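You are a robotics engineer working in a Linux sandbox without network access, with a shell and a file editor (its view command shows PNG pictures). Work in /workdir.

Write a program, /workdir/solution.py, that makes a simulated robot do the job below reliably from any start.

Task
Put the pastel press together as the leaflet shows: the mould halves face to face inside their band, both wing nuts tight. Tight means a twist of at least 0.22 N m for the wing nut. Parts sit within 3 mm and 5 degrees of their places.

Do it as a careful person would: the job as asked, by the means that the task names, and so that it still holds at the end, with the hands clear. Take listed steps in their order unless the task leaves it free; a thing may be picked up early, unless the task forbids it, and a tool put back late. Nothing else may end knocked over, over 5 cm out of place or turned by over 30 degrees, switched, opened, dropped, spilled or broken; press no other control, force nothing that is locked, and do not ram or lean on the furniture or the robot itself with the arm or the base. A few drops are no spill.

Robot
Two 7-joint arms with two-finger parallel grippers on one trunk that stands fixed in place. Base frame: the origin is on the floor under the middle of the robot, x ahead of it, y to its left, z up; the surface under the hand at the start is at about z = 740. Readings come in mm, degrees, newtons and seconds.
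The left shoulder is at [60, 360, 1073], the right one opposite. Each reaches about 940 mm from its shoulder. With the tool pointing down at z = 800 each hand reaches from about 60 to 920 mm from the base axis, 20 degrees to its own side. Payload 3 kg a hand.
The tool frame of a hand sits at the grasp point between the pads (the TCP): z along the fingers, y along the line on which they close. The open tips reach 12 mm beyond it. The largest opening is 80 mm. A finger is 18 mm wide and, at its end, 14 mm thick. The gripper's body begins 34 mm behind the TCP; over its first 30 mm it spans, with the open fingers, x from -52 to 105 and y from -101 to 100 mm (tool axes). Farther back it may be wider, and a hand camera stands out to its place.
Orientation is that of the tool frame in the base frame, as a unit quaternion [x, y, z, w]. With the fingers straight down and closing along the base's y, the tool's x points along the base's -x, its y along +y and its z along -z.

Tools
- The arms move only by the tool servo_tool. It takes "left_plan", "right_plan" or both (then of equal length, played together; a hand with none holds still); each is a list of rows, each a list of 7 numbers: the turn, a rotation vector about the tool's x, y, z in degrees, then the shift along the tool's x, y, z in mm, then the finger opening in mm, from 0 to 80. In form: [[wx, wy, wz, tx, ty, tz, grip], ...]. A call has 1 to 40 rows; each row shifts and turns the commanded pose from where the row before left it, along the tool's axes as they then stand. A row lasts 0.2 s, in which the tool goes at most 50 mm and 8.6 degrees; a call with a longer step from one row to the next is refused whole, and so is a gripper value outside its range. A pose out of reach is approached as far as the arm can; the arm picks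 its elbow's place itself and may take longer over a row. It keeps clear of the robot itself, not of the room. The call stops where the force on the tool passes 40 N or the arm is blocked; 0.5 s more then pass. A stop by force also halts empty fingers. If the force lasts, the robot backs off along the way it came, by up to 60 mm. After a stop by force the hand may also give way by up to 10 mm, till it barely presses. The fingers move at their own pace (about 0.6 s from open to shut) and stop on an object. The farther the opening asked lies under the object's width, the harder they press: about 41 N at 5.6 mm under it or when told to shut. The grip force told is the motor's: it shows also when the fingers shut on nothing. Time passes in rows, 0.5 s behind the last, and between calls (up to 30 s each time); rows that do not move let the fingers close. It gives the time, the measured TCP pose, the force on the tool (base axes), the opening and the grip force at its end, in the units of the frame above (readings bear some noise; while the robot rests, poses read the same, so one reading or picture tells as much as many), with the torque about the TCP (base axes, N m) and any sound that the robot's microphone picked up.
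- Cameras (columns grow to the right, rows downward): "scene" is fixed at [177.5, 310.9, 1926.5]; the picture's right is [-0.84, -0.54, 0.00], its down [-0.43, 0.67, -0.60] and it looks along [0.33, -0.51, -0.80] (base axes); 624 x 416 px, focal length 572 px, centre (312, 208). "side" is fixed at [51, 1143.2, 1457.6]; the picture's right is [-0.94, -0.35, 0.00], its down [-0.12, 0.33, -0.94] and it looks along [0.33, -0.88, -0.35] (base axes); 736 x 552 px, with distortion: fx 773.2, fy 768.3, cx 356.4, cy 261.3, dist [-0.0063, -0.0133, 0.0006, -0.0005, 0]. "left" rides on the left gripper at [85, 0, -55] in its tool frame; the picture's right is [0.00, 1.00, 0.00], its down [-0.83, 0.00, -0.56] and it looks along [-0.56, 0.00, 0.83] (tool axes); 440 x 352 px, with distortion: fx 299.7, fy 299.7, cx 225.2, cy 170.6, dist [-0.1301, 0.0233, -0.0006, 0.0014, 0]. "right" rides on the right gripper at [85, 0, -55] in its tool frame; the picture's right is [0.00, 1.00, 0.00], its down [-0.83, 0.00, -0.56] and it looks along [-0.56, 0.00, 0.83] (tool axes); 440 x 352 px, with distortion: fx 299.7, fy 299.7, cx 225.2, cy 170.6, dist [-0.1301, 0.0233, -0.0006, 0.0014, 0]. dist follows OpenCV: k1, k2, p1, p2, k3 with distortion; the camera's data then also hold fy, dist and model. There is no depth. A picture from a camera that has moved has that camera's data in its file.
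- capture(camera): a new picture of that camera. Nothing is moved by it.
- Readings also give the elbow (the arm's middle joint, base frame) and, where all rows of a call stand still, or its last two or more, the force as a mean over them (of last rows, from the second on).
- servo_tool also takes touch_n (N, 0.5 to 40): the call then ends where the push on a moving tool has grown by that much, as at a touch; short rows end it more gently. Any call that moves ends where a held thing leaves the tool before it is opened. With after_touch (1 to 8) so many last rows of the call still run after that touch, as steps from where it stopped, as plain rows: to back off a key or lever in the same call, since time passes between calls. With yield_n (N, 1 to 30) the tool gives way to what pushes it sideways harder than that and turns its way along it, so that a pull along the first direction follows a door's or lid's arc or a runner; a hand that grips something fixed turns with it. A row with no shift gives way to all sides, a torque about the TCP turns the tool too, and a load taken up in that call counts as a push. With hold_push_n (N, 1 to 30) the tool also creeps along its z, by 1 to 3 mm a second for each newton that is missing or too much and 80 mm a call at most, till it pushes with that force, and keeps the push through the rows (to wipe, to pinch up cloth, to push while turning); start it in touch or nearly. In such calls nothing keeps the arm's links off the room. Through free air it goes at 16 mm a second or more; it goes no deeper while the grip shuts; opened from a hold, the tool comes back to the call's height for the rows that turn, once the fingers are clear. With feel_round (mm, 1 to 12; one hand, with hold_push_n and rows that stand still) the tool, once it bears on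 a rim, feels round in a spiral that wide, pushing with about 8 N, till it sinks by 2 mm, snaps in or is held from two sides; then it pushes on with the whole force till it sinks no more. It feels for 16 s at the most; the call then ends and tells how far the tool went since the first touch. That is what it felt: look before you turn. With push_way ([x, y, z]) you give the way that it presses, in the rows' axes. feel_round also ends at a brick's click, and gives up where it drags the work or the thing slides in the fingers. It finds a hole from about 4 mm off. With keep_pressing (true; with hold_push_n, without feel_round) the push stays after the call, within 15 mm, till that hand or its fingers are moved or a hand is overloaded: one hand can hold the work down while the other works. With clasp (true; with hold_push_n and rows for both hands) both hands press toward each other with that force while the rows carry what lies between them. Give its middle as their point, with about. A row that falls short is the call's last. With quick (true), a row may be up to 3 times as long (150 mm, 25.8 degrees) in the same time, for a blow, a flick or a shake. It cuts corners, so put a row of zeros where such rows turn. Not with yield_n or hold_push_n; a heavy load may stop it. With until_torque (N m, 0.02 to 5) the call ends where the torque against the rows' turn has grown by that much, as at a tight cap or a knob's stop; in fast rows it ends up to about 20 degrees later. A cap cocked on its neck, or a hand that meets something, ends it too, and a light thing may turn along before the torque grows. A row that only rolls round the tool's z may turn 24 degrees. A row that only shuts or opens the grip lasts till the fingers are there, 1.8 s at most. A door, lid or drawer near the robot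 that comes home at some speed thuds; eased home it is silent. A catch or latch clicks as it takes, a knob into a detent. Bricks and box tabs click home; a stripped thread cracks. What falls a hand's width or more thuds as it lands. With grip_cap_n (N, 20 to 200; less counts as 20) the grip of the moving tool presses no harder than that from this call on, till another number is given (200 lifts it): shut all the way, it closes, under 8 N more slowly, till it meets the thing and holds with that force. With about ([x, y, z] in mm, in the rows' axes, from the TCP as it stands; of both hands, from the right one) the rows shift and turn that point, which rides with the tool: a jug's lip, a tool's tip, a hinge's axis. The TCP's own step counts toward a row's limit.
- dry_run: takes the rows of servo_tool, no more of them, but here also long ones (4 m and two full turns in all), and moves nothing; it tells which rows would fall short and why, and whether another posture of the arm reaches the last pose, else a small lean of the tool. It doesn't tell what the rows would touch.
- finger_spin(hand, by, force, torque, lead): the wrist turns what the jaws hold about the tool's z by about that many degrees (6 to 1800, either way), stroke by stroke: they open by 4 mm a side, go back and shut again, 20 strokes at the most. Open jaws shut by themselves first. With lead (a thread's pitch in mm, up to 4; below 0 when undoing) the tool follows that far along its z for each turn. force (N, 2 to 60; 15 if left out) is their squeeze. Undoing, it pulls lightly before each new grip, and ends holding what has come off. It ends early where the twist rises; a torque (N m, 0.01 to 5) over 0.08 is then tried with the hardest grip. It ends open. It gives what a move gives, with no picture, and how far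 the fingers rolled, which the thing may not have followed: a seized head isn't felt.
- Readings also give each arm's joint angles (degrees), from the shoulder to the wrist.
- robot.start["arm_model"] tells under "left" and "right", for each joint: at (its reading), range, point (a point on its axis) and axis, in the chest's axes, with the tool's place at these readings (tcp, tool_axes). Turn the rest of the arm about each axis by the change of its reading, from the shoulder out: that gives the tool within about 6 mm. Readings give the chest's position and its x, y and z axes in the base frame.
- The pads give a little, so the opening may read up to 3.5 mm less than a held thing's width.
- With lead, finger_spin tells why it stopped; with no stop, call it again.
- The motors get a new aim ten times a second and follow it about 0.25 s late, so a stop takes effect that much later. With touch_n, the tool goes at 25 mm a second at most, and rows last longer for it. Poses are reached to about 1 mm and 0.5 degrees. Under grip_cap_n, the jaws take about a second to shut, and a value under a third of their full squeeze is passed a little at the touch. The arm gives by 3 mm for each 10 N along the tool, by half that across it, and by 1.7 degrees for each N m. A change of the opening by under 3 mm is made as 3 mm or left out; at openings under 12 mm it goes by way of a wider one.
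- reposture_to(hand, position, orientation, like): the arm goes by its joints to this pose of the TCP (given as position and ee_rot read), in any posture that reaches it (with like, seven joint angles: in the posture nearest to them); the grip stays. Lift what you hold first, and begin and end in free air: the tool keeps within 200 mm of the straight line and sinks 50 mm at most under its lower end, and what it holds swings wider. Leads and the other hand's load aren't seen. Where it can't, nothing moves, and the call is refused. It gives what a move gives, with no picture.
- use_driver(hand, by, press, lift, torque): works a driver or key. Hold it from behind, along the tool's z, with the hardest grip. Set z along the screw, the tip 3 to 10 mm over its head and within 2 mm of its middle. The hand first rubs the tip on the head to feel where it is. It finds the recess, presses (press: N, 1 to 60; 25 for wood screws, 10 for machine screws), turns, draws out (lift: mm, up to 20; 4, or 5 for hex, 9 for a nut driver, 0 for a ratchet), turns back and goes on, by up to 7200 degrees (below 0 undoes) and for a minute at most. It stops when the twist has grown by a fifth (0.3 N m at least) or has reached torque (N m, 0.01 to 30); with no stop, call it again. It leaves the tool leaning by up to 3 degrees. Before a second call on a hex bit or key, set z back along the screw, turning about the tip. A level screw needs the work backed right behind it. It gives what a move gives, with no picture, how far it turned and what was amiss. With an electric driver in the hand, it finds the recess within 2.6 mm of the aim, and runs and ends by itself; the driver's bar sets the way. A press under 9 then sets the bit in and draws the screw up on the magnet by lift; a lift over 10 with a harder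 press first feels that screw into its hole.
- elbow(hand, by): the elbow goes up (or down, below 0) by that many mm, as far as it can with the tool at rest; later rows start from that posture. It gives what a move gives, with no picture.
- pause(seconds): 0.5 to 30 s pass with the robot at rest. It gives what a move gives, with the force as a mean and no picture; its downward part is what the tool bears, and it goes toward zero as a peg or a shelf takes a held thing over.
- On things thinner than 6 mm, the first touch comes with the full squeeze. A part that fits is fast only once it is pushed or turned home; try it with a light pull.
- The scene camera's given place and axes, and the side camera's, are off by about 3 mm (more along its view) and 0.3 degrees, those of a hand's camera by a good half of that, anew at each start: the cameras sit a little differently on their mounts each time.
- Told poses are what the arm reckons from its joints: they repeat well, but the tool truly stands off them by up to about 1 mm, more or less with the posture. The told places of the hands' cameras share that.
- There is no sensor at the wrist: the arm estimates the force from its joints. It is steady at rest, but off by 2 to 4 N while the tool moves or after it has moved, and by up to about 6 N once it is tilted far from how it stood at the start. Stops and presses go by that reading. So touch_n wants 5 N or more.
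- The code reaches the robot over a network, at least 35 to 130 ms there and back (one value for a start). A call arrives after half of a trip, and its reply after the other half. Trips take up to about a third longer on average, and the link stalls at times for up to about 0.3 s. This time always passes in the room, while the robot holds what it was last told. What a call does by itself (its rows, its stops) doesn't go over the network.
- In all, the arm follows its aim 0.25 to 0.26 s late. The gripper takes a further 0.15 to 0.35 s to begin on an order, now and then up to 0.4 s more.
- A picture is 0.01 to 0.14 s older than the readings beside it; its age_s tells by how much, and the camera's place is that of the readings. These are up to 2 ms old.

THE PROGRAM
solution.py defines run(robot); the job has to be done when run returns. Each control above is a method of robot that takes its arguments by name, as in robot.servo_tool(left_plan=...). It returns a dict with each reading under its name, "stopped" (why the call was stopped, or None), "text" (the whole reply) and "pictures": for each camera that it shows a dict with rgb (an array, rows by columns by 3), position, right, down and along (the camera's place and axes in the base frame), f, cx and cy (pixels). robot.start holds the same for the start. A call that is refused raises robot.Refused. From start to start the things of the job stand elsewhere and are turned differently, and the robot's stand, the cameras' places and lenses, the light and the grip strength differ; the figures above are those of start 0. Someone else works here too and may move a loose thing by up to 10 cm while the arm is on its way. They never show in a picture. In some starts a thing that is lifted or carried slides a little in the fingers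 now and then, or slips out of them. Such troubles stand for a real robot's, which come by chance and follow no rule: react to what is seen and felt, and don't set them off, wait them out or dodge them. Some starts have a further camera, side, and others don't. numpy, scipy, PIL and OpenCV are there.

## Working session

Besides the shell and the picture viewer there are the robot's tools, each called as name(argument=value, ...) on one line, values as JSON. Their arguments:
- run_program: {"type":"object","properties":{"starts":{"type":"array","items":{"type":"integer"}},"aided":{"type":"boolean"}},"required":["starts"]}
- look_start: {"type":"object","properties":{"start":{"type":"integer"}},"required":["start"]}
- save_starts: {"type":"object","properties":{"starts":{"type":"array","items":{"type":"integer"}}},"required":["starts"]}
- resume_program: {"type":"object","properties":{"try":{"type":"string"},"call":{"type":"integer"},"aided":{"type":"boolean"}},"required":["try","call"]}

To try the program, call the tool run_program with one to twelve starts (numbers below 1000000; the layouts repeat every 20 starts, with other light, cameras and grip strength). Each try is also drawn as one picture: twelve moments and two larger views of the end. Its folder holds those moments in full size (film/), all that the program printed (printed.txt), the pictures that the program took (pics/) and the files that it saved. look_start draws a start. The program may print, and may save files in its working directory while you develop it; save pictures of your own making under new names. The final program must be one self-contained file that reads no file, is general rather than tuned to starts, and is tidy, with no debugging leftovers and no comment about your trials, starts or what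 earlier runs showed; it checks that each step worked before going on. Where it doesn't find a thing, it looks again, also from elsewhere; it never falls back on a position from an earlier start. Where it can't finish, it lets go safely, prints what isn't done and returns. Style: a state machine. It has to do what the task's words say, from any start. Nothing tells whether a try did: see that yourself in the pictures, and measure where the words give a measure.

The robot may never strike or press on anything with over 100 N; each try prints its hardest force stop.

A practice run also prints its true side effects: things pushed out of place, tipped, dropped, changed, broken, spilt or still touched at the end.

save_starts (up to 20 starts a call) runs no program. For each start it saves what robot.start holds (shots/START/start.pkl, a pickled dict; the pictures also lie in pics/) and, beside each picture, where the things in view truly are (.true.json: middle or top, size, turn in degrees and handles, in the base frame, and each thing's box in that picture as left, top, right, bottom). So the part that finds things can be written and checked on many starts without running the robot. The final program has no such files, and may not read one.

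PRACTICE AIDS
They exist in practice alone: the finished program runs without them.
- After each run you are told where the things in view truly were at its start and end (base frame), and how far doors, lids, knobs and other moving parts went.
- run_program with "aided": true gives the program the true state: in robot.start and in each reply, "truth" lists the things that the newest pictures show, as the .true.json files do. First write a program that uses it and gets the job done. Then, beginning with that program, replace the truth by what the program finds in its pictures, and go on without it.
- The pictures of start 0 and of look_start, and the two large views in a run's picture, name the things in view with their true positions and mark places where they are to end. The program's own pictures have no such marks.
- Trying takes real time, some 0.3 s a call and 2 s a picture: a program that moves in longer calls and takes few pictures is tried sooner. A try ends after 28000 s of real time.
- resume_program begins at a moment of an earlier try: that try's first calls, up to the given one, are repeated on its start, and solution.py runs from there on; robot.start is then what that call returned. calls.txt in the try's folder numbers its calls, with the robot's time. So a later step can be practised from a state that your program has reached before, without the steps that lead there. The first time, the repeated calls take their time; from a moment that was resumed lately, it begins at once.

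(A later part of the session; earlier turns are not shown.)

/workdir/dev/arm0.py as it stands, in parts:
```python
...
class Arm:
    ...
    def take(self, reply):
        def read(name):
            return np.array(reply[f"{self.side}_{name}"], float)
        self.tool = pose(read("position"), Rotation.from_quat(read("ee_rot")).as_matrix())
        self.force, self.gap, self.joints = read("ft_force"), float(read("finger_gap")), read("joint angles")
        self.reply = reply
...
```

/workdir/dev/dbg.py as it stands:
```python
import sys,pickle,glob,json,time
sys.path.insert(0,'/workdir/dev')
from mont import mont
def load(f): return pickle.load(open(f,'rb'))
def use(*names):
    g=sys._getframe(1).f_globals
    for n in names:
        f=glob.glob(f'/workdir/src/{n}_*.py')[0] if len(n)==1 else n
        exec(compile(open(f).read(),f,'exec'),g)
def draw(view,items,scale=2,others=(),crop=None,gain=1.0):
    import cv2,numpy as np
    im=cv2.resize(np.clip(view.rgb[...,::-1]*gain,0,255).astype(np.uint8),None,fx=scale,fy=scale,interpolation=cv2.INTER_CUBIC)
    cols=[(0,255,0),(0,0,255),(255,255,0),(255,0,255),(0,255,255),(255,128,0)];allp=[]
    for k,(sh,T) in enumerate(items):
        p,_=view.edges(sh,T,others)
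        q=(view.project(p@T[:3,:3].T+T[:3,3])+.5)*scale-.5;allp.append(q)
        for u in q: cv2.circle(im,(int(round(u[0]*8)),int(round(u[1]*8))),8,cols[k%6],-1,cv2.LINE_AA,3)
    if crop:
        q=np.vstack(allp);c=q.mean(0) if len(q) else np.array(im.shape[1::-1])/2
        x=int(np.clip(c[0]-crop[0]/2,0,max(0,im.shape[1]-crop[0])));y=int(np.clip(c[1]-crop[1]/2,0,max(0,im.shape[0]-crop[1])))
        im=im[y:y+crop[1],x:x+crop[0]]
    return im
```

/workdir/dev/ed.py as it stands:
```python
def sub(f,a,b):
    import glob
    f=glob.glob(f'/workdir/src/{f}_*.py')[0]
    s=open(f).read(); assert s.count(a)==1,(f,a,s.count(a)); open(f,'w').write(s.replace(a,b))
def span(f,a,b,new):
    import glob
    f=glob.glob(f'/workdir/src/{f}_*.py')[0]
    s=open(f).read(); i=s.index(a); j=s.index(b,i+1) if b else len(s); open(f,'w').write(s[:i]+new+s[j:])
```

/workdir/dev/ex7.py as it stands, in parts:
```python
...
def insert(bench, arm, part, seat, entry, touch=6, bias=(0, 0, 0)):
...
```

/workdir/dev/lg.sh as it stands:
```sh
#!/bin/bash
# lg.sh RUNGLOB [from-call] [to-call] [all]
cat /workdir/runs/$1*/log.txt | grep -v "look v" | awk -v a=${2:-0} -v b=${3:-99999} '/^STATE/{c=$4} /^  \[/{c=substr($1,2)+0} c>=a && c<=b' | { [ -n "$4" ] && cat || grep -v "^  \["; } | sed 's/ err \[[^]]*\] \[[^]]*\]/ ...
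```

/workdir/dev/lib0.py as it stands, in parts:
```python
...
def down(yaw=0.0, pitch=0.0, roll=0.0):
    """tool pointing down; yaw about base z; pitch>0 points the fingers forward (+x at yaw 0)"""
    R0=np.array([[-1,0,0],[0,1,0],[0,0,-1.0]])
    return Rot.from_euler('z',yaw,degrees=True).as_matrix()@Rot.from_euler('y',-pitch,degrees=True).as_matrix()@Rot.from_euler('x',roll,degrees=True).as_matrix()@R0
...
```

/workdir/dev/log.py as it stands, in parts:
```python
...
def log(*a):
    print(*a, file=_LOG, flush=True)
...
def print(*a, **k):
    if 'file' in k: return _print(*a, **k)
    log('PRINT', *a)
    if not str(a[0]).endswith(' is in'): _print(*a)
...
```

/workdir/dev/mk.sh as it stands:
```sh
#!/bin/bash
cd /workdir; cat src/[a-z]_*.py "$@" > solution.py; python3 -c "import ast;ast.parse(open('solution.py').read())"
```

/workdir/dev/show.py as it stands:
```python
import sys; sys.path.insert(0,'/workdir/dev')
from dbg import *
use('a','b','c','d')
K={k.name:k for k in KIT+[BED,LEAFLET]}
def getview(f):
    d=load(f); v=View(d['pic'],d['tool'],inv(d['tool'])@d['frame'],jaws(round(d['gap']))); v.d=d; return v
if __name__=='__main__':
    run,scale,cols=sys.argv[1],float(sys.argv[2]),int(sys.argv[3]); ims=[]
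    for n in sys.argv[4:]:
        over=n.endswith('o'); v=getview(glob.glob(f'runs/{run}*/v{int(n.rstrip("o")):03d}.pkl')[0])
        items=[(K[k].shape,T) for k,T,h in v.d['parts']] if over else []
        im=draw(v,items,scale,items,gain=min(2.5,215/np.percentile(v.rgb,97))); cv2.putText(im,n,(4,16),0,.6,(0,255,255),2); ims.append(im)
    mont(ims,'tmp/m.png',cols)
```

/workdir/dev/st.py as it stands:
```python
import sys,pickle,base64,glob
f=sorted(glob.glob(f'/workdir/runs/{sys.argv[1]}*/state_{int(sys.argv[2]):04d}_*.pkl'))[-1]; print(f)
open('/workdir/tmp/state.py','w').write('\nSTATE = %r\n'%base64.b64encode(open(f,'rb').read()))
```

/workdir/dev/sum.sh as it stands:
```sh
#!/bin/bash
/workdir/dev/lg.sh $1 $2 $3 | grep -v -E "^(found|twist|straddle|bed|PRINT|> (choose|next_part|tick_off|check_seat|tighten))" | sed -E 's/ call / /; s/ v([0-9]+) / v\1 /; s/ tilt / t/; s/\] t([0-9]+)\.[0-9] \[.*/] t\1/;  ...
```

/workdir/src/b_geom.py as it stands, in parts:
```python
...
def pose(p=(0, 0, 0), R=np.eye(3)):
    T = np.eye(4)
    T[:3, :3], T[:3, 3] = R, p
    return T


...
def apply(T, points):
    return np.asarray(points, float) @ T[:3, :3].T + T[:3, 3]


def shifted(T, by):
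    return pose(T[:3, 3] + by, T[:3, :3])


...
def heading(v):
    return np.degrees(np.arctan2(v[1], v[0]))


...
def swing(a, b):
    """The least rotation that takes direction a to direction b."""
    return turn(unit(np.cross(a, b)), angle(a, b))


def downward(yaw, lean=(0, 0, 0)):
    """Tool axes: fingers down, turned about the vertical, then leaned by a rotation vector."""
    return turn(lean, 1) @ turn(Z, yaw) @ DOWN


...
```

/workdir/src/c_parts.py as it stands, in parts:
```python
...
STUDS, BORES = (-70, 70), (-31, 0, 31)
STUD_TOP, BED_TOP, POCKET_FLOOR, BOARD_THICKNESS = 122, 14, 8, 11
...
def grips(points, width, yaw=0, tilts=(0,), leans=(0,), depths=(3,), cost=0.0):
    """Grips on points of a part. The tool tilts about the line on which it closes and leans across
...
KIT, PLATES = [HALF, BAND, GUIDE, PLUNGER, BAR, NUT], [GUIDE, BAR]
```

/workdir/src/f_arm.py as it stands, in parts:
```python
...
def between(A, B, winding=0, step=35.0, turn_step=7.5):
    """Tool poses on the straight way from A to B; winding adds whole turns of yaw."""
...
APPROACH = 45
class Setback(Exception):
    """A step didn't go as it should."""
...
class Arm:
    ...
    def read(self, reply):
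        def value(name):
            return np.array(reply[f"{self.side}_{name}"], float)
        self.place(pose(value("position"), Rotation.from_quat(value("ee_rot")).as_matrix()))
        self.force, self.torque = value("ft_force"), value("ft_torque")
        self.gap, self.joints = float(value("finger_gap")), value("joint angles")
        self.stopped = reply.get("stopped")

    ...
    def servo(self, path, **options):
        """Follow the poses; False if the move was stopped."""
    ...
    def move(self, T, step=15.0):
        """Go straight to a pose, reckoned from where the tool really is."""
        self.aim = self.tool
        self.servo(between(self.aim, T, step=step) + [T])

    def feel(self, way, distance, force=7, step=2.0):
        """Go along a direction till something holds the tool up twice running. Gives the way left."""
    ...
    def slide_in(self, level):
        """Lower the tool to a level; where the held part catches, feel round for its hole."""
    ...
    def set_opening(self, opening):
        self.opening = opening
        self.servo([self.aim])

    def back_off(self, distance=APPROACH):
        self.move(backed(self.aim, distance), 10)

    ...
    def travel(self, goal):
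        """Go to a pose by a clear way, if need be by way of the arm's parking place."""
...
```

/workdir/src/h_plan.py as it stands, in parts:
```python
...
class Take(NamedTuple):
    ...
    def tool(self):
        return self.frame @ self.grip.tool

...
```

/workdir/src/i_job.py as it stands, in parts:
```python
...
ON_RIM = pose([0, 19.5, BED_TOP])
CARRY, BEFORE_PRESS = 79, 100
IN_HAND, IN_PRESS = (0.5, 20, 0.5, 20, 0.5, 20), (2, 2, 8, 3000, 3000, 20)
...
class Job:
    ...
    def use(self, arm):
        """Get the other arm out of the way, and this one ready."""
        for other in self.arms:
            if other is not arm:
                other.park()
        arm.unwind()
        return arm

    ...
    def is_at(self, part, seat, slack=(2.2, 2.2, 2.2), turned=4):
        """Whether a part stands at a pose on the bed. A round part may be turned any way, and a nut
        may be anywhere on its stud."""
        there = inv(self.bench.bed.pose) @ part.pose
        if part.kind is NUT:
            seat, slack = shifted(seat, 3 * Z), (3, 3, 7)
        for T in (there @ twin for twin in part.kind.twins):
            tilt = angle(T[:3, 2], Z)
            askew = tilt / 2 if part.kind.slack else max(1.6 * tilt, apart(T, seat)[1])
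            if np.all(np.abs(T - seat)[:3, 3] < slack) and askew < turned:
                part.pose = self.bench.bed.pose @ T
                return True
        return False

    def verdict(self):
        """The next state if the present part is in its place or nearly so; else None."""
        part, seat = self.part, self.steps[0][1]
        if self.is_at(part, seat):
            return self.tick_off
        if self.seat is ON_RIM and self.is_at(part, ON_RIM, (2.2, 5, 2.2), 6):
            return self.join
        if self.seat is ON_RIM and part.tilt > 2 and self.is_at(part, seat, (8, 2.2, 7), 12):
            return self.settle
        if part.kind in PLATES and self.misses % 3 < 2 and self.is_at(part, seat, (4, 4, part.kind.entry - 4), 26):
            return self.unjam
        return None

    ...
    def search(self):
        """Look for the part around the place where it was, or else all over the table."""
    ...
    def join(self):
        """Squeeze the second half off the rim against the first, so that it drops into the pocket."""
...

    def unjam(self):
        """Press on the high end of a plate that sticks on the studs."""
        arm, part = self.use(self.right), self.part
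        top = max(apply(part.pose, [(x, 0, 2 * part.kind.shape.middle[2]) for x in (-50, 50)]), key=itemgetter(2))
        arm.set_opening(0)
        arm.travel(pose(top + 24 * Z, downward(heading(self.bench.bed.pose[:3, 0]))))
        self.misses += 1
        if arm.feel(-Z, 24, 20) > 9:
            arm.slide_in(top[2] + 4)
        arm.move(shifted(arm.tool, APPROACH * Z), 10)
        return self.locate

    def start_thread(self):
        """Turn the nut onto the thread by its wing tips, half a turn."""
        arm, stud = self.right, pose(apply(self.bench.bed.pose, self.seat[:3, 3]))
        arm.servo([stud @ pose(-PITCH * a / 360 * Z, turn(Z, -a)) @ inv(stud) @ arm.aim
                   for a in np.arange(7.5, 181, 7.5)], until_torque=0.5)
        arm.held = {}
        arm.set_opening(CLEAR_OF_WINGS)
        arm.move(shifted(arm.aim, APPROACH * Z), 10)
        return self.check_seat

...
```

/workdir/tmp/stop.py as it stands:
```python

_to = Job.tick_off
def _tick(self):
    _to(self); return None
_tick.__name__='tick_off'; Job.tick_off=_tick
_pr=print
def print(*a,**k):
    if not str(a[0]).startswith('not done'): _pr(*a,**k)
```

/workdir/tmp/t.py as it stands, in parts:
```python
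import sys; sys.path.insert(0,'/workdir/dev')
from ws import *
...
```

View /workdir/tmp/m.png

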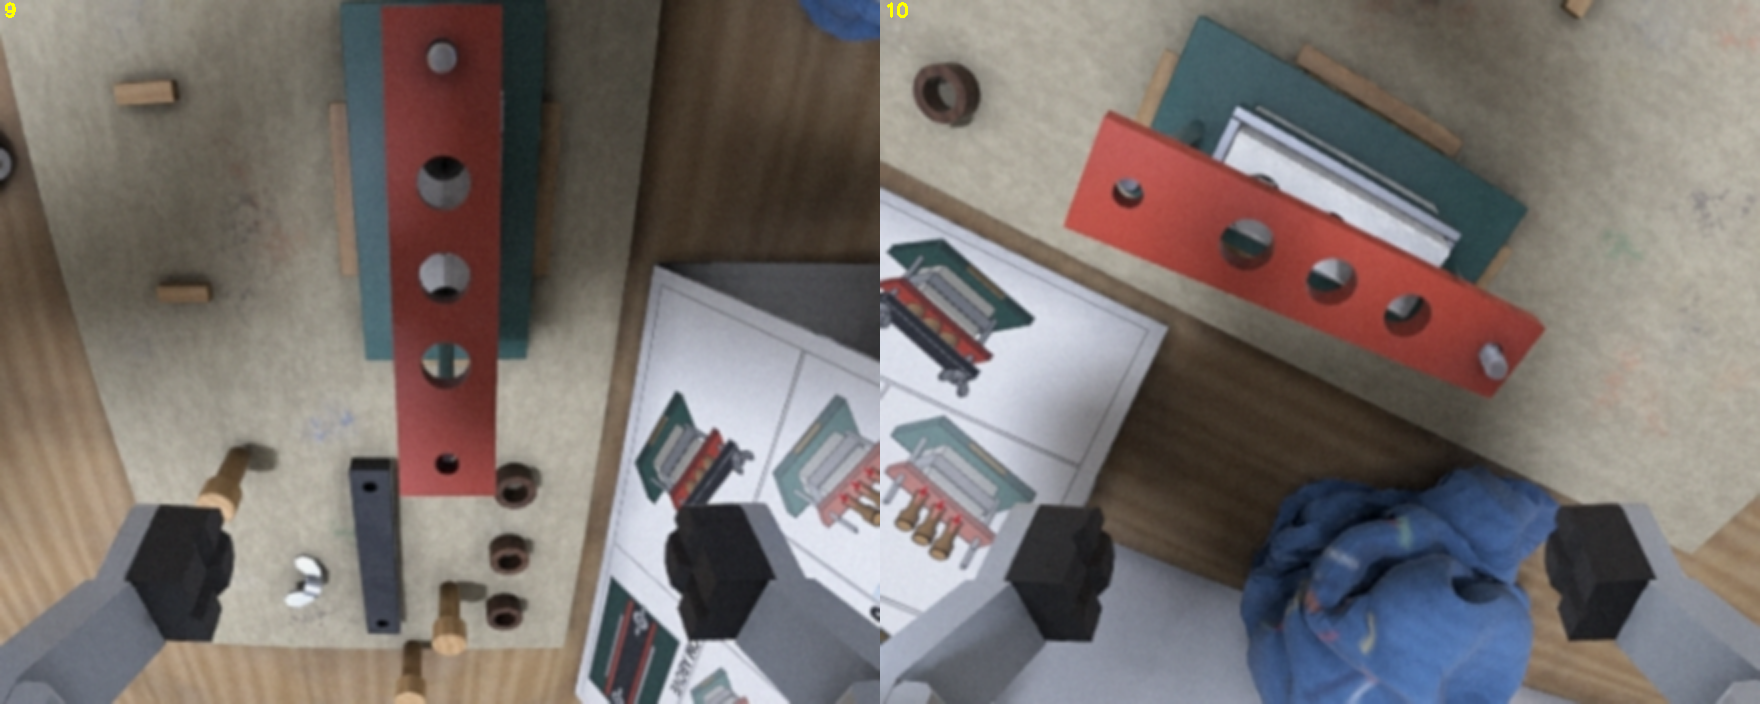

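```bash
cd /workdir && cat > tmp/e.py <<'E'
import sys; sys.path.insert(0,'/workdir/dev')
from ed import *
span('i','    def unjam(self):','    def start_thread','''    def unjam(self):
        """Take a plate that is wedged askew on the studs by its low end, level it and start it down."""
        arm, part = self.use(self.right), self.part
        holes = apply(part.pose, part.kind.shape.middle + np.outer(STUDS, X))
        low, high = sorted(holes, key=itemgetter(2))
        opening = part.kind.grips[0].width + 14
        self.misses += 1
        arm.set_opening(opening)
        arm.travel(pose(low + 33 * Z, downward(heading(self.bench.bed.pose[:3, 0]))))
        if arm.feel(-Z, 26, 9, 3.5) > 3:
            raise Setback(f"the fingers met something on their way to the {part.kind.name}")
        arm.set_opening(0)
        levelled = pose(high, swing(low - high, (low - high) * [1, 1, 0])) @ pose(-high) @ arm.aim
        if arm.servo(between(arm.aim, levelled, step=1.5), touch_n=20):
            arm.slide_in(arm.tool[2, 3] - 14)
        arm.set_opening(opening)
        arm.move(shifted(arm.aim, APPROACH * Z), 10)
        return self.locate

''')
sub('i','''        if part.kind in PLATES and self.misses % 3 < 2 and self.is_at(part, seat, (4, 4, part.kind.entry - 4), 26):
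            return self.unjam
''','''        if part.kind in PLATES and part.tilt > 3 and self.misses % 3 < 2 and self.is_at(part, ON_TIPS, (4, 4, 12), 28):
            return self.unjam
''')
sub('i','CARRY, BEFORE_PRESS = 79, 100','ON_TIPS = pose([0, 0, STUD_TOP - 14])\nCARRY, BEFORE_PRESS = 79, 100')
E
python3 tmp/e.py; grep -n "^def swing" -A8 src/b_geom.py;  python3 dev/st.py 034_start44 275; dev/mk.sh dev/log.py tmp/state.py
```

```text
50:def swing(a, b):
51-    """The least rotation that takes direction a to direction b."""
52-    return turn(unit(np.cross(a, b)), angle(a, b))
53-
54-
55-def downward(yaw, lean=(0, 0, 0)):
56-    """Tool axes: fingers down, turned about the vertical, then leaned by a rotation vector."""
57-    return turn(lean, 1) @ turn(Z, yaw) @ DOWN
58-
/workdir/runs/034_start44/state_0275_next_part.pkl
```

resume_program(try="034_start44", call=275)

```text
start 44: the program ran to its end; ended at 2133 s after 591 calls; force stops 0; side effects: none; picture: runs/039_start44/film.png
truly, at the start (base frame, mm): mould half middle [760.0, 125.0, 781.0], turned -75.0 degrees; mould half middle [705.0, 83.0, 781.0], turned -80.0 degrees; steel mould band middle [588.0, 70.0, 760.0], turned -90.0 degrees; red plunger guide middle [588.0, -200.0, 764.0], turned -90.0 degrees; beech plunger middle [815.0, -185.0, 776.0], turned 178.0 degrees; beech plunger middle [734.0, -498.0, 776.0], turned 146.0 degrees; beech plunger middle [704.0, -572.0, 776.0], turned 27.0 degrees; black press bar middle [683.0, -455.0, 758.0], turned -90.0 degrees; wing nut middle [537.0, -190.0, 760.0], turned 111.0 degrees; wing nut middle [626.0, -487.0, 760.0], turned -108.0 degrees; blue painting t-shirt middle [953.0, -23.0, 784.0], its own corners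 (two of the hem, then the upper outer ends) [[1047.0, -15.0, 744.0], [943.0, -41.0, 742.0], [1034.0, 106.0, 752.0], [1022.0, -82.0, 741.0]], the middle of its top edge [843.0, 9.0, 745.0], 12% lying open; press board middle [673.0, -200.0, 752.0], turned -90.0 degrees; press bed middle [733.0, -200.0, 812.0], turned -90.0 degrees
truly, at the end (base frame, mm): mould half middle [747.0, -200.0, 789.0], turned -90.0 degrees; mould half middle [724.0, -200.0, 789.0], turned 90.0 degrees; steel mould band middle [736.0, -200.0, 794.0], turned -90.0 degrees; red plunger guide middle [735.0, -200.0, 824.0], turned -90.0 degrees; black press bar middle [736.0, -200.0, 852.0], turned 90.0 degrees; wing nut middle [736.0, -131.0, 870.0], turned 172.0 degrees; wing nut middle [735.0, -271.0, 870.0], turned 108.0 degrees
setback in build_in: the plunger has slid too far in the fingers
setback in pick: the fingers missed the wing nut
setback in pick: the fingers missed the wing nut
done
```

```bash
cd /workdir; dev/sum.sh 039 | head -40;  dev/lg.sh 039 380 | grep -E "^(twist|straddle|> )" | sed -E 's/ v[0-9]+//; s/ tilt.*//; s/ wing nut//; s/\[[-0-9.]+ [-0-9.]+ ([0-9.]+) ?\]/\1/; s/twist /t/; s/straddle /S/; s/ call//' | tr '\n' ' ' | sed 's/.*run_down/run_down/' | fold -w 250
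```

```text
L 3 guide 35 v2 [1 2 58] t7 > search 7 search 79 v6 [5 -101 -0] t0 
L 15 guide 67 v8 [5 -100 -0] t0 > push 19 
L 24 guide 72 v10 [45 -97 -1] t0 > push 28 
L 33 guide 67 v12 [87 -97 -1] t0 > pick 37 71 h87t0 > build_in 48 h84t0 seat 85 v17 [-0 0 68] t0 
L 57 plunger 63 v19 [171 -135 1] t0 > pick 61 66 h75t0 > build_in 70 h75t0 h67t1 !('the plunger has slid too far in the fingers') > recover 83 h70t0 
L 92 plunger 71 v26 [136 -136 1] t0 > pick 96 68 h76t0 > build_in 105 h78t0 seat 68 v30 [-31 -0 43] t0 
L 114 plunger 60 v32 [298 1 0] t0 > pick 118 64 h78t0 > build_in 127 h73t0 seat 58 v36 [-0 -0 43] t0 
L 136 plunger 59 v38 [372 -27 1] t0 > pick 140 63 h73t0 > build_in 149 h74t0 seat 60 v42 [31 0 43] t0 
L 158 bar 75 v44 [255 -48 -1] t0 > pick 162 42 h37t0 > build_in 173 h32t0 seat 51 v49 [2 0 92] t0 
L 182 bar 75 v51 [-0 0 91] t0 
L 186 nut 68 v53 [-22 -241 2] t120 
L 190 nut 68 v55 [-22 -240 2] t120 > pick 194 63 h76t119 > set_down 204 h81t90 
L 211 nut 78 v60 [-0 -171 8] t90 > pick 215 71 !('the fingers missed the nut') > recover 223 
L 225 nut 70 v63 [-10 -160 8] t90 > push 229 
L 234 nut 66 v65 [-44 -179 13] t120 > pick 238 70 h81t119 > set_down 247 h79t89 
L 253 nut 81 v70 [-1 -173 8] t90 > pick 257 73 h67t88 > set_down 267 h72t17 
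L 274 nut 58 v75 [-2 -184 -1] t0 > pick 278 62 h76t0 > build_in 287 h77t0 > start_thread 294 seat 78 v79 [-70 0 115] t0 
L 298 nut 81 v81 [287 -93 8] t90 > pick 302 74 !('the fingers missed the nut') > recover 309 
L 310 nut 71 v84 [286 -66 13] t120 
L 314 nut 70 v86 [286 -67 13] t120 > pick 318 71 h76t120 > set_down 327 h78t89 
L 333 nut 76 v91 [92 -187 8] t90 > pick 337 72 h79t90 > set_down 346 h74t17 
L 353 nut 63 v96 [-3 -182 0] t0 > pick 357 69 h74t0 > build_in 366 h80t0 > start_thread 373 seat 81 v100 [69 0 115] t0 > run_down 377 nut > finish 590 nut 

t2 114.5 t3 113.9 t1 113.3 t3 112.7 t2 112.0 t4 111.4 t3 110.8 t3 110.2 t2 109.5 t3 109.1 S71 114.2 t0 114.0 t0 113.4 t3 112.7 t0 112.1 t8 111.5 t5 110.9 t6 110.2 t1 109.6 t0 109.1 > tighten 463 S75 109.1 t2 108.5 > tighten 476 S74 108.8 t4 108.7 t1 
108.2 > tighten 493 S78 108.5 t4 107.8 > tighten 506 S72 108.2 t3 108.0 t-4 107.6 > tighten 524 S77 107.9 t1 107.3 > tighten 547 S73 107.7 t46 107.7 > tighten 557 S77 107.4 t59 107.3 > tighten 581 S71 109.3 t64 109.3 > finish 590 
```

```bash
cd /workdir && dev/lg.sh 039 70 83 all | sed -E 's/ q \[[^]]*\]//; s/stopped in row/row/; s/\(right hand\): //' | cut -c1-200; dev/lg.sh 039 158 186 | grep -v "^>" | cut -c1-100;  dev/lg.sh 039 545 590 | grep -v "^>" | cut -c1-100
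```

```text
> build_in call 70 plunger
 [71] r n21 -> [636.3 -167.6 888.7] yaw -89.8 lean [-0.8 0.1] F [1. 0.4 0.8] Tq [-0.0 0.0 0.1] gap 23.0 
 [72] r n9 -> [735.6 -168.1 890.5] yaw -90.4 lean [-0.7 0.0] F [-0.1 0.3 1.2] Tq [-0.2 -0.0 -0.0] gap 23.0 
hand 75 v22 [-30.0 0.9 88.6] tilt 0.5 [-0.2 0.4 50.4 ] rv [-127.2 -127.2 1.1]
bed 80 v22 [0.1 0.0 -0.3] tilt 0.0 [-29.2 -0.2 139.8] rv [-0.4 -179.2 0.0]
 [74] r n2 -> [736. -167.1 885.7] yaw -89.8 lean [-0.7 0.5] F [-0.9 -0.9 0.3] Tq [0.1 -0.1 0.0] gap 23.0 
 [75] r n2 -> [735.7 -166.8 881.1] yaw -90.1 lean [-0.3 0.8] F [0.6 -0.9 -0.1] Tq [0.0 0.0 0.0] gap 23.0 
 [76] r n20 {'touch_n': 7} -> [735.7 -167.1 879.4] yaw -90.1 lean [-0.3 0.8] F [0.6 -1.7 -0.8] Tq [0.1 0.1 0.2 ] gap 23.0 ["row 5 touch
 [77] r n19 {'touch_n': 7} -> [736.1 -167.1 879.4] yaw -90.1 lean [-0.3 0.8] F [0.9 -2.1 -0.5] Tq [0.1 0.0 0.1] gap 23.0 ["row 4 touch
 [78] r n2 {'hold_push_n': 10, 'feel_round': 3, 'push_way': [0.05677373924489726, 0.04135420771826784, 0.998839719212049]} -> [736.5 -165.8 875.4] yaw -91.4 lean [-0.3 0.4] F [-1.8 -0.4 10. ] Tq [-0.2
 [79] r n17 {'touch_n': 7} -> [736.9 -165.6 875.2] yaw -90.4 lean [-0.0 0.5] F [-0.7 0.8 2. ] Tq [-0.0 -0.0 0.1 ] gap 23.0 ["row 4 touch
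 [80] r n2 {'hold_push_n': 10, 'feel_round': 3, 'push_way': [0.014563772016952395, 0.0989456269173716, 0.999499870466451]} -> [734.6 -168.4 863.7] yaw -90.4 lean [-0.2 0.4] F [0.1 -1.9 1.4] Tq [0.1 0.
 [81] r n11 {'touch_n': 7} -> [734.9 -168.3 863.7] yaw -90.4 lean [-0.0 0.4] F [0.1 -2. 0.2] Tq [0.2 0. 0.0] gap 23.0 ["row 3 touch
 [82] r n7 {'touch_n': 20} -> [734.6 -168.9 889.6] yaw -90.4 lean [-0.0 0.4] F [2.8 -0.4 2.3] Tq [0.0 0.3 0.0] gap 23.0 
hand 67 v23 [-30.4 -0.6 93.8] tilt 1.6 [-0.0 -0.1 44.8] rv [-126.5 -126.5 1.8]
bed 80 v23 [-0.1 0.1 0.0] tilt 0.0 [-30.2 1.3 138.6] rv [-0.5 -179.9 0.5]
SETBACK build_in Setback('the plunger has slid too far in the fingers')
PRINT setback in build_in: the plunger has slid too far in the fingers
> recover call 83 plunger
PRINT plunger is in
locate 75 v44 [255.6 -48.8 -1.3] tilt 0.0
bed 81 v45 [-0.2 -0.0 -0.0] tilt 0.0
pick 42 v46 [256.0 -48.2 -1.2] tilt 0.0
hand 37 v47 [256.5 -48.2 28.8] tilt 0.2 [0.2 0.0 13.4] rv [0.3 -179.5 0. ]
hand 32 v48 [-0.7 0.1 132.4] tilt 0.6 [0.2 -0.0 13.5] rv [0.3 -179.1 0.0]
bed 21 v48 [0.9 0.1 -1.4] tilt 0.0 [-0.9 -0.2 147.4] rv [0.4 -179.7 -0.1]
bed 73 v49 [0.1 0.0 0.0] tilt 0.0
seat 51 v49 [2.5 0.9 92.0] tilt 0.5
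locate 75 v51 [-0.1 0.9 91.9] tilt 0.0
bed 70 v51 [0.7 0.3 -0.5 ] tilt 0.0
PRINT bar is in
twist 1 v107 [69.6 -0.5 107.3] tilt 0.4
bed 63 v108 [0.0 0.3 0.1] tilt 0.0
straddle 73 v108 [-70.2 -0.1 107.7] tilt 0.4
twist 46 v108 [-70.2 -0.1 107.7] tilt 0.4
bed 64 v109 [0.0 -0.1 -0.0] tilt 0.0
straddle 77 v109 [69.6 -0.6 107.4] tilt 0.4
twist 59 v109 [69.6 -0.6 107.3] tilt 0.4
bed 63 v110 [-0.6 0.6 -2.4 ] tilt 0.0
straddle 71 v110 [-69.8 -0.0 109.3] tilt 0.4
twist 64 v110 [-69.8 -0.0 109.3] tilt 0.4
```

```bash
cd /workdir && python3 - <<'E'
import glob,re
for f in sorted(glob.glob('/workdir/runs/0[23]*/log.txt')):
    run=f.split('/')[3]
    if run<'024': continue
    L=open(f).read().split('STATE ')
    out=[]
    for s in L:
        if s.startswith('pick') and 'wing nut' in s.split('\n')[0]:
            m=re.search(r'NOTE pick (\d+) v(\d+) .* tilt ([\d.]+)',s)
            if not m or not 60<float(m[3])<105: continue
            mv=re.findall(r'\[(\d+)\] (\w) n\d+ .*?-> \[([^]]*)\] yaw (\S+) lean \[([^]]*)\].*?gap (\S+)',s)
            bad='MISS' if 'missed' in s else 'BAD' if 'SETBACK' in s else 'ok'
            k=[i for i,x in enumerate(mv) if float(x[5])<50]
            if not k: continue
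            x=mv[k[0]]; import numpy as np
            out.append(f"{bad}:{x[0]} z{float(x[2].split()[2]):.1f} l{np.hypot(*map(float,x[4].split())):.0f} g{float(x[5]):.0f}")
    if out: print(run,' | '.join(out))
E
```

```text
024_start26 ok:307 z765.6 l25 g41 | ok:351 z765.8 l25 g41
024_start27 ok:248 z765.5 l25 g41 | ok:268 z765.3 l25 g41 | ok:310 z765.6 l25 g41 | ok:330 z765.4 l25 g41
024_start41 ok:282 z765.7 l20 g41 | ok:312 z753.6 l10 g41 | ok:332 z765.4 l20 g41 | ok:375 z766.0 l25 g41
024_start43 ok:298 z765.6 l20 g41 | ok:409 z755.1 l25 g41 | ok:429 z766.0 l25 g41
028_start28 ok:283 z766.0 l25 g41 | ok:356 z766.3 l20 g41
028_start29 ok:358 z765.6 l25 g41 | ok:401 z765.2 l20 g41
028_start30 ok:258 z765.8 l20 g41 | ok:302 z765.8 l25 g41
028_start31 ok:293 z766.8 l25 g41 | ok:337 z766.0 l25 g41
028_start32 ok:306 z766.1 l25 g41 | ok:326 z766.0 l20 g41
028_start33 ok:377 z765.7 l20 g42 | ok:420 z765.8 l25 g42 | ok:477 z766.0 l25 g42
029_start34 ok:272 z765.9 l25 g41 | ok:350 z766.0 l25 g41 | ok:497 z754.8 l25 g41 | ok:545 z766.0 l25 g41
029_start36 ok:234 z753.4 l10 g41 | ok:253 z765.4 l20 g42 | ok:298 z766.2 l25 g42
029_start37 ok:223 z765.8 l25 g41 | ok:265 z765.4 l20 g41
029_start38 ok:278 z754.9 l25 g41 | ok:324 z765.8 l25 g41
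034_start45 ok:343 z765.7 l20 g42 | ok:386 z766.3 l25 g42 | ok:406 z766.1 l25 g42
034_start55 BAD:278 z755.0 l30 g41 | ok:328 z765.8 l25 g42 | MISS:374 z765.6 l25 g10 | MISS:412 z765.5 l25 g0 | ok:449 z765.9 l25 g42
034_start59 ok:281 z765.9 l25 g41 | ok:332 z765.4 l25 g41
039_start44 MISS:223 z765.5 l20 g12 | ok:265 z765.3 l20 g42 | MISS:309 z765.3 l20 g0 | ok:344 z765.8 l25 g41
```

```bash
cd /workdir && for a in "039 304 310" "039 218 224" "034_start55 369 375" "034_start55 407 413" "039 340 346"; do dev/lg.sh $a all | grep -v "^>" | grep -v PRINT | sed -E 's/ q \[[^]]*\]//; s/stopped in row/row/; s/\(right hand\): //; s/ Tq \[[^]]*\]//' | cut -c1-150; echo; done; python3 dev/show.py 039 1.5 3 82 61 92
```

```text
 [304] r n11 -> [610.7 -476.8 806.7] yaw -18.4 lean [-6.0 -19.2 ] F [-0.7 0.1 1. ] gap 56.9 
pick 74 v82 [288.1 -92.8 8.4] tilt 90.0
 [306] r n2 -> [614.5 -479.4 795. ] yaw -17.5 lean [-6.0 -19.1] F [-0.1 -0.3 0.6] gap 56.9 
 [307] r n2 -> [617.5 -479.6 789.1] yaw -17.5 lean [-6.0 -19.1] F [-1.9 -2.5 0.9] gap 56.9 
 [308] r n8 {'touch_n': 9} -> [625.9 -482.4 765.3] yaw -17.5 lean [-5.9 -19.1] F [-2.7 -0.6 5.8] gap 56.5 
 [309] r n1 -> [625.7 -481.9 765.3] yaw -17.5 lean [-5.9 -19.0] F [-1.7 1.6 4.3] gap 0.0 
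SETBACK pick Setback('the fingers missed the wing nut')
 [310] r n6 -> [611. -477.5 805.7] yaw -17.5 lean [-5.9 -19.0] F [-1.4 0.4 1.2] gap 0.0 

 [219] r n2 -> [534.8 -195. 794.7] yaw -8.7 lean [-3.3 -19.9] F [0.5 -0.7 0.4] gap 56.9 
 [220] r n2 -> [538.3 -195.8 789.2] yaw -8.9 lean [-2.8 -19.6] F [-1. 0.1 1.9] gap 56.9 
 [221] r n8 {'touch_n': 9} -> [547.6 -197.1 765.6] yaw -8.9 lean [-2.8 -19.6] F [-1.4 -0.4 1. ] gap 56.9 ["row 8 touch
 [222] r n1 {'touch_n': 9} -> [547.6 -196.9 765.5] yaw -8.8 lean [-3.0 -19.6] F [-1.8 -1. 5.1] gap 56.9 
 [223] r n1 -> [546.7 -196.5 765.5] yaw -8.8 lean [-3.0 -19.6] F [-1.1 -1. 6.3] gap 11.5 
SETBACK pick Setback('the fingers missed the wing nut')
 [224] r n1 -> [546.3 -196.5 765.5] yaw -8.8 lean [-3.0 -19.6] F [0. 0. 0.8] gap 19.4 

 [369] r n19 -> [513.5 -545.3 805.8] yaw -70.4 lean [-23.6 -8.0] F [-1.2 1.5 -1.8] gap 56.7 
pick 73 v96 [380.0 -209. 8.8] tilt 90.0
 [371] r n2 -> [514. -551. 794.4] yaw -70.0 lean [-23.0 -8.3] F [-0.6 0.8 -1. ] gap 56.7 
 [372] r n2 -> [515.8 -553.4 789.4] yaw -70.0 lean [-23.7 -8.7] F [-1.2 -1.1 -0.6] gap 56.7 
 [373] r n8 {'touch_n': 9} -> [519.7 -563.1 765.7] yaw -69.9 lean [-23.6 -8.8] F [-4.5 1.3 2.2] gap 56.4 
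 [374] r n1 -> [519.4 -563.7 765.6] yaw -69.8 lean [-23.9 -8.8] F [-4.1 0.7 3. ] gap 9.9 
SETBACK pick Setback('the fingers missed the wing nut')
 [375] r n1 -> [519.2 -563.7 765.6] yaw -69.8 lean [-23.9 -8.9] F [-2.5 0.3 -1.1] gap 17.9 

 [407] l n36 -> [529.9 -181. 804.5] yaw -53.8 lean [-19.9 -14.7] F [2.3 -0.4 1.4] gap 56.7 
pick 71 v106 [10.9 -180.7 8.8 ] tilt 90.0
 [409] l n2 -> [534. -185.6 794.7] yaw -54.7 lean [-20.6 -14.1] F [1.8 -0.5 -0.9] gap 56.7 
 [410] l n2 -> [535.9 -188.4 789.5] yaw -55.0 lean [-20.5 -14.8] F [1.4 -0.2 0.1] gap 56.7 
 [411] l n8 {'touch_n': 9} -> [542.4 -197.3 765.6] yaw -55.1 lean [-20.4 -14.4] F [0.9 0.7 3.2] gap 56.7 
 [412] l n1 -> [544.1 -196.2 765.5] yaw -55.1 lean [-20.6 -14.3] F [2.1 2. 3.2] gap 0.0 
SETBACK pick Setback('the fingers missed the wing nut')
 [413] l n6 -> [530.1 -182.5 804.3] yaw -54.6 lean [-20.5 -14.6] F [1.7 1.1 0.6] gap 0.0 

 [341] r n2 -> [563.4 -318.9 793.9] yaw 120.3 lean [21.5 12.5] F [-0.1 0. 0.6] gap 56.9 
 [342] r n2 -> [562.3 -316.9 788.9] yaw 119.6 lean [21.8 12.2] F [0. -1.4 0.6] gap 56.9 
 [343] r n8 {'touch_n': 9} -> [556.9 -307. 765.8] yaw 119.7 lean [21.7 12.3] F [-0.2 -0.2 3.5] gap 56.9 
 [344] r n1 -> [557.3 -306.8 765.8] yaw 119.7 lean [21.6 12.4] F [1.1 -1.1 5.5] gap 41.4 
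 [345] r n6 {'touch_n': 15} -> [556.3 -306.8 793.9] yaw 119.7 lean [21.5 12.7] F [0.4 -1.6 0.4] gap 41.4 
hand 79 v93 [93.3 -187.0 37.7 ] tilt 90.0 [-12.1 0.1 11.9] rv [-102.3 75.5 -65.1]
```

View /workdir/tmp/m.png

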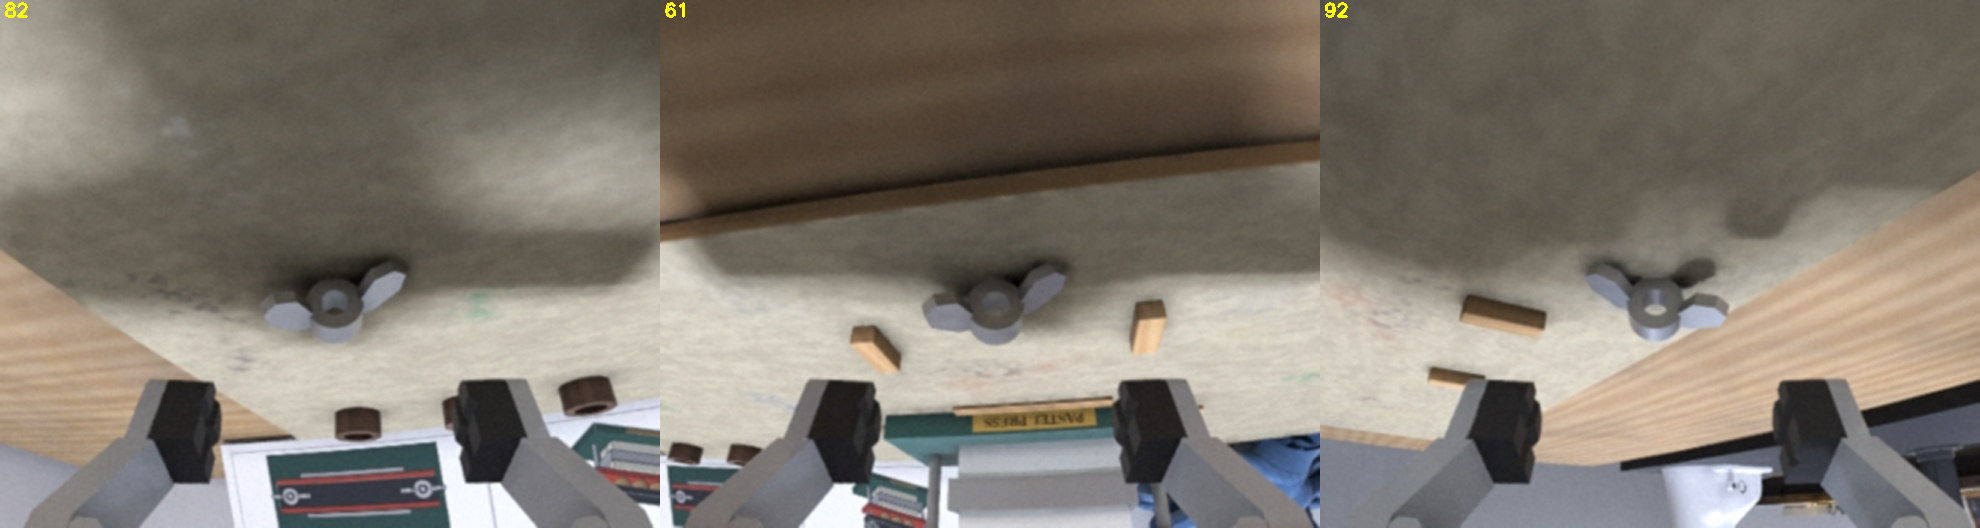

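```bash
cd /workdir && wc -l runs/039_start44/calls.txt; head -3 runs/039_start44/calls.txt | cut -c1-200; sed -n '370,376p' runs/034_start55/calls.txt | cut -c1-220; cat > solution.py <<'E'
import numpy as np
def show(r, tag):
    t = r.get('truth') or []
    print(tag, [(x.get('centre'), x.get('yaw'), x.get('tilt')) for x in t if x['name'].startswith(('wing'))][-1:], flush=True)
def run(robot):
    r = robot.capture(camera='right'); show(r,'a')
    for g in (50,46,42,39,0):
        r = robot.servo_tool(right_plan=[[0,0,0,0,0,0,g]]); print(g, r['right_finger_gap'], r['right_grasp_force'], r['right_ft_force'])
        r = robot.capture(camera='right'); show(r,'c')
E
```

```text
866 runs/039_start44/calls.txt
1 4.4 s servo_tool
2 5.2 s servo_tool
3 8.3 s servo_tool
370 838.3 s capture
371 839.3 s servo_tool
372 840.3 s servo_tool
373 842.5 s servo_tool
374 844.1 s servo_tool
375 846.0 s servo_tool
376 847.9 s servo_tool
```

resume_program(try="034_start55", call=373, aided=true)

```text
start 55: the program ran to its end; ended at 850 s after 11 calls; force stops 0; side effects: pr board is still touched; pr wing1 is still touched; picture: runs/040_start55/film.png
truly, at the start (base frame, mm): mould half middle [792.0, 35.0, 781.0], turned 137.0 degrees; mould half middle [769.0, 164.0, 781.0], turned -19.0 degrees; steel mould band middle [536.0, 84.0, 760.0], turned -134.0 degrees; red plunger guide middle [588.0, -200.0, 764.0], turned -90.0 degrees; beech plunger middle [622.0, -383.0, 776.0], turned -62.0 degrees; beech plunger middle [815.0, -465.0, 776.0], turned -114.0 degrees; beech plunger middle [806.0, -590.0, 765.0], turned 174.0 degrees; black press bar middle [673.0, -501.0, 758.0], turned -75.0 degrees; wing nut middle [500.0, -262.0, 749.0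], turned -101.0 degrees; wing nut middle [519.0, -570.0, 760.0], turned -161.0 degrees; press board middle [673.0, -200.0, 752.0], turned -90.0 degrees; press bed middle [733.0, -200.0, 812.0], turned -90.0 degrees
truly, at the end (base frame, mm): mould half middle [722.0, -199.0, 789.0], turned 90.0 degrees; mould half middle [744.0, -199.0, 789.0], turned -90.0 degrees; steel mould band middle [733.0, -200.0, 794.0], turned -90.0 degrees; red plunger guide middle [733.0, -199.0, 824.0], turned 90.0 degrees; beech plunger middle [734.0, -168.0, 819.0], turned -147.0 degrees; beech plunger middle [733.0, -199.0, 819.0], turned 160.0 degrees; beech plunger middle [733.0, -230.0, 819.0], turned 91.0 degrees; black press bar middle [733.0, -198.0, 852.0], turned 90.0 degrees; wing nut middle [733.0, -129.0, 877.0], turned -160.0 degrees; wing nut middle [522.0, -570.0, 760.0], turned -163.0 degrees; press board middle [673.0, -200.0, 752.0], turned -90.0 degrees; press bed middle [733.0, -199.0, 812.0], turned -90.0 degrees; press leaflet middle [941.0, -400.0, 873.0], turned -90.0 degrees
a [([521.0, -569.0, 760.0], -161.0, 90)]
50 50.4 0.0 [-3.3, 0.9, 1.8]
c [([521.0, -569.0, 760.0], -161.0, 90)]
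46 46.5 0.3 [-2.4, 1.2, 1.4]
c [([521.0, -569.0, 760.0], -161.0, 90)]
42 41.9 12.0 [-3.1, 0.8, -0.6]
c [([522.0, -570.0, 760.0], -163.0, 90)]
39 41.6 16.9 [-2.8, 1.0, -1.3]
c [([522.0, -570.0, 760.0], -163.0, 90)]
0 41.3 27.6 [-2.9, 0.9, -1.3]
c [([522.0, -570.0, 760.0], -163.0, 90)]
```

```bash
cd /workdir; sed -i 's/for g in (50,46,42,39,0)/for g in (0,)/; s/^    r = robot.capture(camera=.right.); show(r,.a.)$//' solution.py; cat solution.py | tail -5
```

```text
def run(robot):

    for g in (0,):
        r = robot.servo_tool(right_plan=[[0,0,0,0,0,0,g]]); print(g, r['right_finger_gap'], r['right_grasp_force'], r['right_ft_force'])
        r = robot.capture(camera='right'); show(r,'c')
```

resume_program(try="034_start55", call=373, aided=true)

```text
start 55: the program ran to its end; ended at 844 s after 2 calls; force stops 0; side effects: pr board is still touched; pr wing1 is still touched; picture: runs/041_start55/film.png
truly, at the start (base frame, mm): mould half middle [792.0, 35.0, 781.0], turned 137.0 degrees; mould half middle [769.0, 164.0, 781.0], turned -19.0 degrees; steel mould band middle [536.0, 84.0, 760.0], turned -134.0 degrees; red plunger guide middle [588.0, -200.0, 764.0], turned -90.0 degrees; beech plunger middle [622.0, -383.0, 776.0], turned -62.0 degrees; beech plunger middle [815.0, -465.0, 776.0], turned -114.0 degrees; beech plunger middle [806.0, -590.0, 765.0], turned 174.0 degrees; black press bar middle [673.0, -501.0, 758.0], turned -75.0 degrees; wing nut middle [500.0, -262.0, 749.0], turned -101.0 degrees; wing nut middle [519.0, -570.0, 760.0], turned -161.0 degrees; press board middle [673.0, -200.0, 752.0], turned -90.0 degrees; press bed middle [733.0, -200.0, 812.0], turned -90.0 degrees
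truly, at the end (base frame, mm): mould half middle [722.0, -199.0, 789.0], turned 90.0 degrees; mould half middle [744.0, -199.0, 789.0], turned -90.0 degrees; steel mould band middle [733.0, -200.0, 794.0], turned -90.0 degrees; red plunger guide middle [733.0, -199.0, 824.0], turned 90.0 degrees; beech plunger middle [734.0, -168.0, 819.0], turned -147.0 degrees; beech plunger middle [733.0, -199.0, 819.0], turned 160.0 degrees; beech plunger middle [733.0, -230.0, 819.0], turned 91.0 degrees; black press bar middle [733.0, -198.0, 852.0], turned 90.0 degrees; wing nut middle [733.0, -129.0, 877.0], turned -160.0 degrees; wing nut middle [540.0, -578.0, 762.0], turned 4.0 degrees; press board middle [673.0, -200.0, 752.0], turned -90.0 degrees; press bed middle [733.0, -199.0, 812.0], turned -90.0 degrees; press leaflet middle [941.0, -400.0, 873.0], turned -90.0 degrees
0 9.9 28.2 [-4.1, 0.7, 3.0]
c [([540.0, -578.0, 762.0], 4.0, 86)]
```

```bash
cd /workdir && cat > tmp/e.py <<'E'
import sys; sys.path.insert(0,'/workdir/dev')
from ed import *
sub('f','''    def back_off(self''','''    def grip(self, width):
        """Shut the fingers on a thing in small steps, so that they don't flick it away."""
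        for opening in (width + 7, width + 3, width - 1, width - 4, 0):
            if opening < self.opening - 2:
                self.set_opening(opening)

    def back_off(self''')
sub('i','''        arm.set_opening(0)
        if abs(arm.gap - take.grip.width) > 4.5:''','''        arm.grip(take.grip.width)
        if abs(arm.gap - take.grip.width) > 4.5:''')
sub('i','''        opening = part.kind.grips[0].width + 14
        self.misses += 1
        arm.set_opening(opening)
''','''        width = part.kind.grips[0].width
        self.misses += 1
        arm.set_opening(width + 14)
''')
sub('i','''        arm.set_opening(0)
        levelled =''','''        arm.grip(width)
        levelled =''')
sub('i','''            arm.slide_in(arm.tool[2, 3] - 14)
        arm.set_opening(opening)
''','''            arm.slide_in(arm.tool[2, 3] - 14)
        arm.set_opening(width + 14)
''')
sub('i','''        """Whether a part stands at a pose on the bed. A round part may be turned any way, and a nut
        may be anywhere on its stud."""''','''        """Whether a part stands at a pose on the bed. A round part may be turned any way, and a nut
        may be anywhere on its stud. Nothing can sink below its seat, so a low reading counts half."""''')
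sub('i','''            if np.all(np.abs(T - seat)[:3, 3] < slack) and askew < turned:
''','''            x, y, z = (T - seat)[:3, 3]
            if np.all(np.abs([x, y, max(z, z / 2)]) < slack) and askew < turned:
''')
sub('i','seat, slack = shifted(seat, 3 * Z), (3, 3, 7)','seat, slack = shifted(seat, 5 * Z), (3, 3, 5)')
E
python3 tmp/e.py; python3 dev/st.py 034_start44 296; dev/mk.sh dev/log.py tmp/state.py tmp/stop.py; cp -r src tmp/src_bak5; awk 'length>120{print FILENAME": "FNR}' src/*.py
```

```text
/workdir/runs/034_start44/state_0296_next_part.pkl
src/c_parts.py: 34
src/c_parts.py: 146
src/g_find.py: 167
src/h_plan.py: 189
src/h_plan.py: 248
src/h_plan.py: 250
src/i_job.py: 267
```

resume_program(try="034_start44", call=296)

```text
start 44: the program ran to its end; ended at 885 s after 62 calls; force stops 0; side effects: none; picture: runs/042_start44/film.png
truly, at the start (base frame, mm): mould half middle [760.0, 125.0, 781.0], turned -75.0 degrees; mould half middle [705.0, 83.0, 781.0], turned -80.0 degrees; steel mould band middle [588.0, 70.0, 760.0], turned -90.0 degrees; red plunger guide middle [588.0, -200.0, 764.0], turned -90.0 degrees; beech plunger middle [815.0, -185.0, 776.0], turned 178.0 degrees; beech plunger middle [734.0, -498.0, 776.0], turned 146.0 degrees; beech plunger middle [704.0, -572.0, 776.0], turned 27.0 degrees; black press bar middle [683.0, -455.0, 758.0], turned -90.0 degrees; wing nut middle [537.0, -190.0, 760.0], turned 111.0 degrees; wing nut middle [626.0, -487.0, 760.0], turned -108.0 degrees; blue painting t-shirt middle [953.0, -23.0, 784.0], its own corners (two of the hem, then the upper outer ends) [[1047.0, -15.0, 744.0], [943.0, -41.0, 742.0], [1034.0, 106.0, 752.0], [1022.0, -82.0, 741.0]], the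 middle of its top edge [843.0, 9.0, 745.0], 12% lying open; press board middle [673.0, -200.0, 752.0], turned -90.0 degrees; press bed middle [733.0, -200.0, 812.0], turned -90.0 degrees
truly, at the end (base frame, mm): mould half middle [746.0, -201.0, 789.0], turned -90.0 degrees; mould half middle [724.0, -201.0, 789.0], turned 90.0 degrees; steel mould band middle [735.0, -201.0, 794.0], turned -90.0 degrees; red plunger guide middle [735.0, -200.0, 824.0], turned 91.0 degrees; beech plunger middle [600.0, -370.0, 776.0], turned 178.0 degrees; beech plunger middle [737.0, -498.0, 776.0], turned 145.0 degrees; beech plunger middle [707.0, -572.0, 776.0], turned 27.0 degrees; black press bar middle [686.0, -455.0, 758.0], turned -90.0 degrees; wing nut middle [485.0, -176.0, 748.0], turned 81.0 degrees; wing nut middle [631.0, -484.0, 760.0], turned -108.0 degrees; press bed middle [735.0, -201.0, 812.0], turned -90.0 degrees; press board middle [675.0, -200.0, 752.0], turned -90.0 degrees; blue painting t-shirt middle [953.0, -23.0, 784.0], its own corners (two of the hem, then the upper outer ends) [[1047.0, -15.0, 744.0], [943.0, -41.0, 742.0], [1034.0, 106.0, 752.0], [1022.0, -82.0, 741.0]], the middle of its top edge [843.0, 9.0, 745.0], 12% lying open; press leaflet middle [949.0, -451.0, 873.0], turned -90.0 degrees
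```

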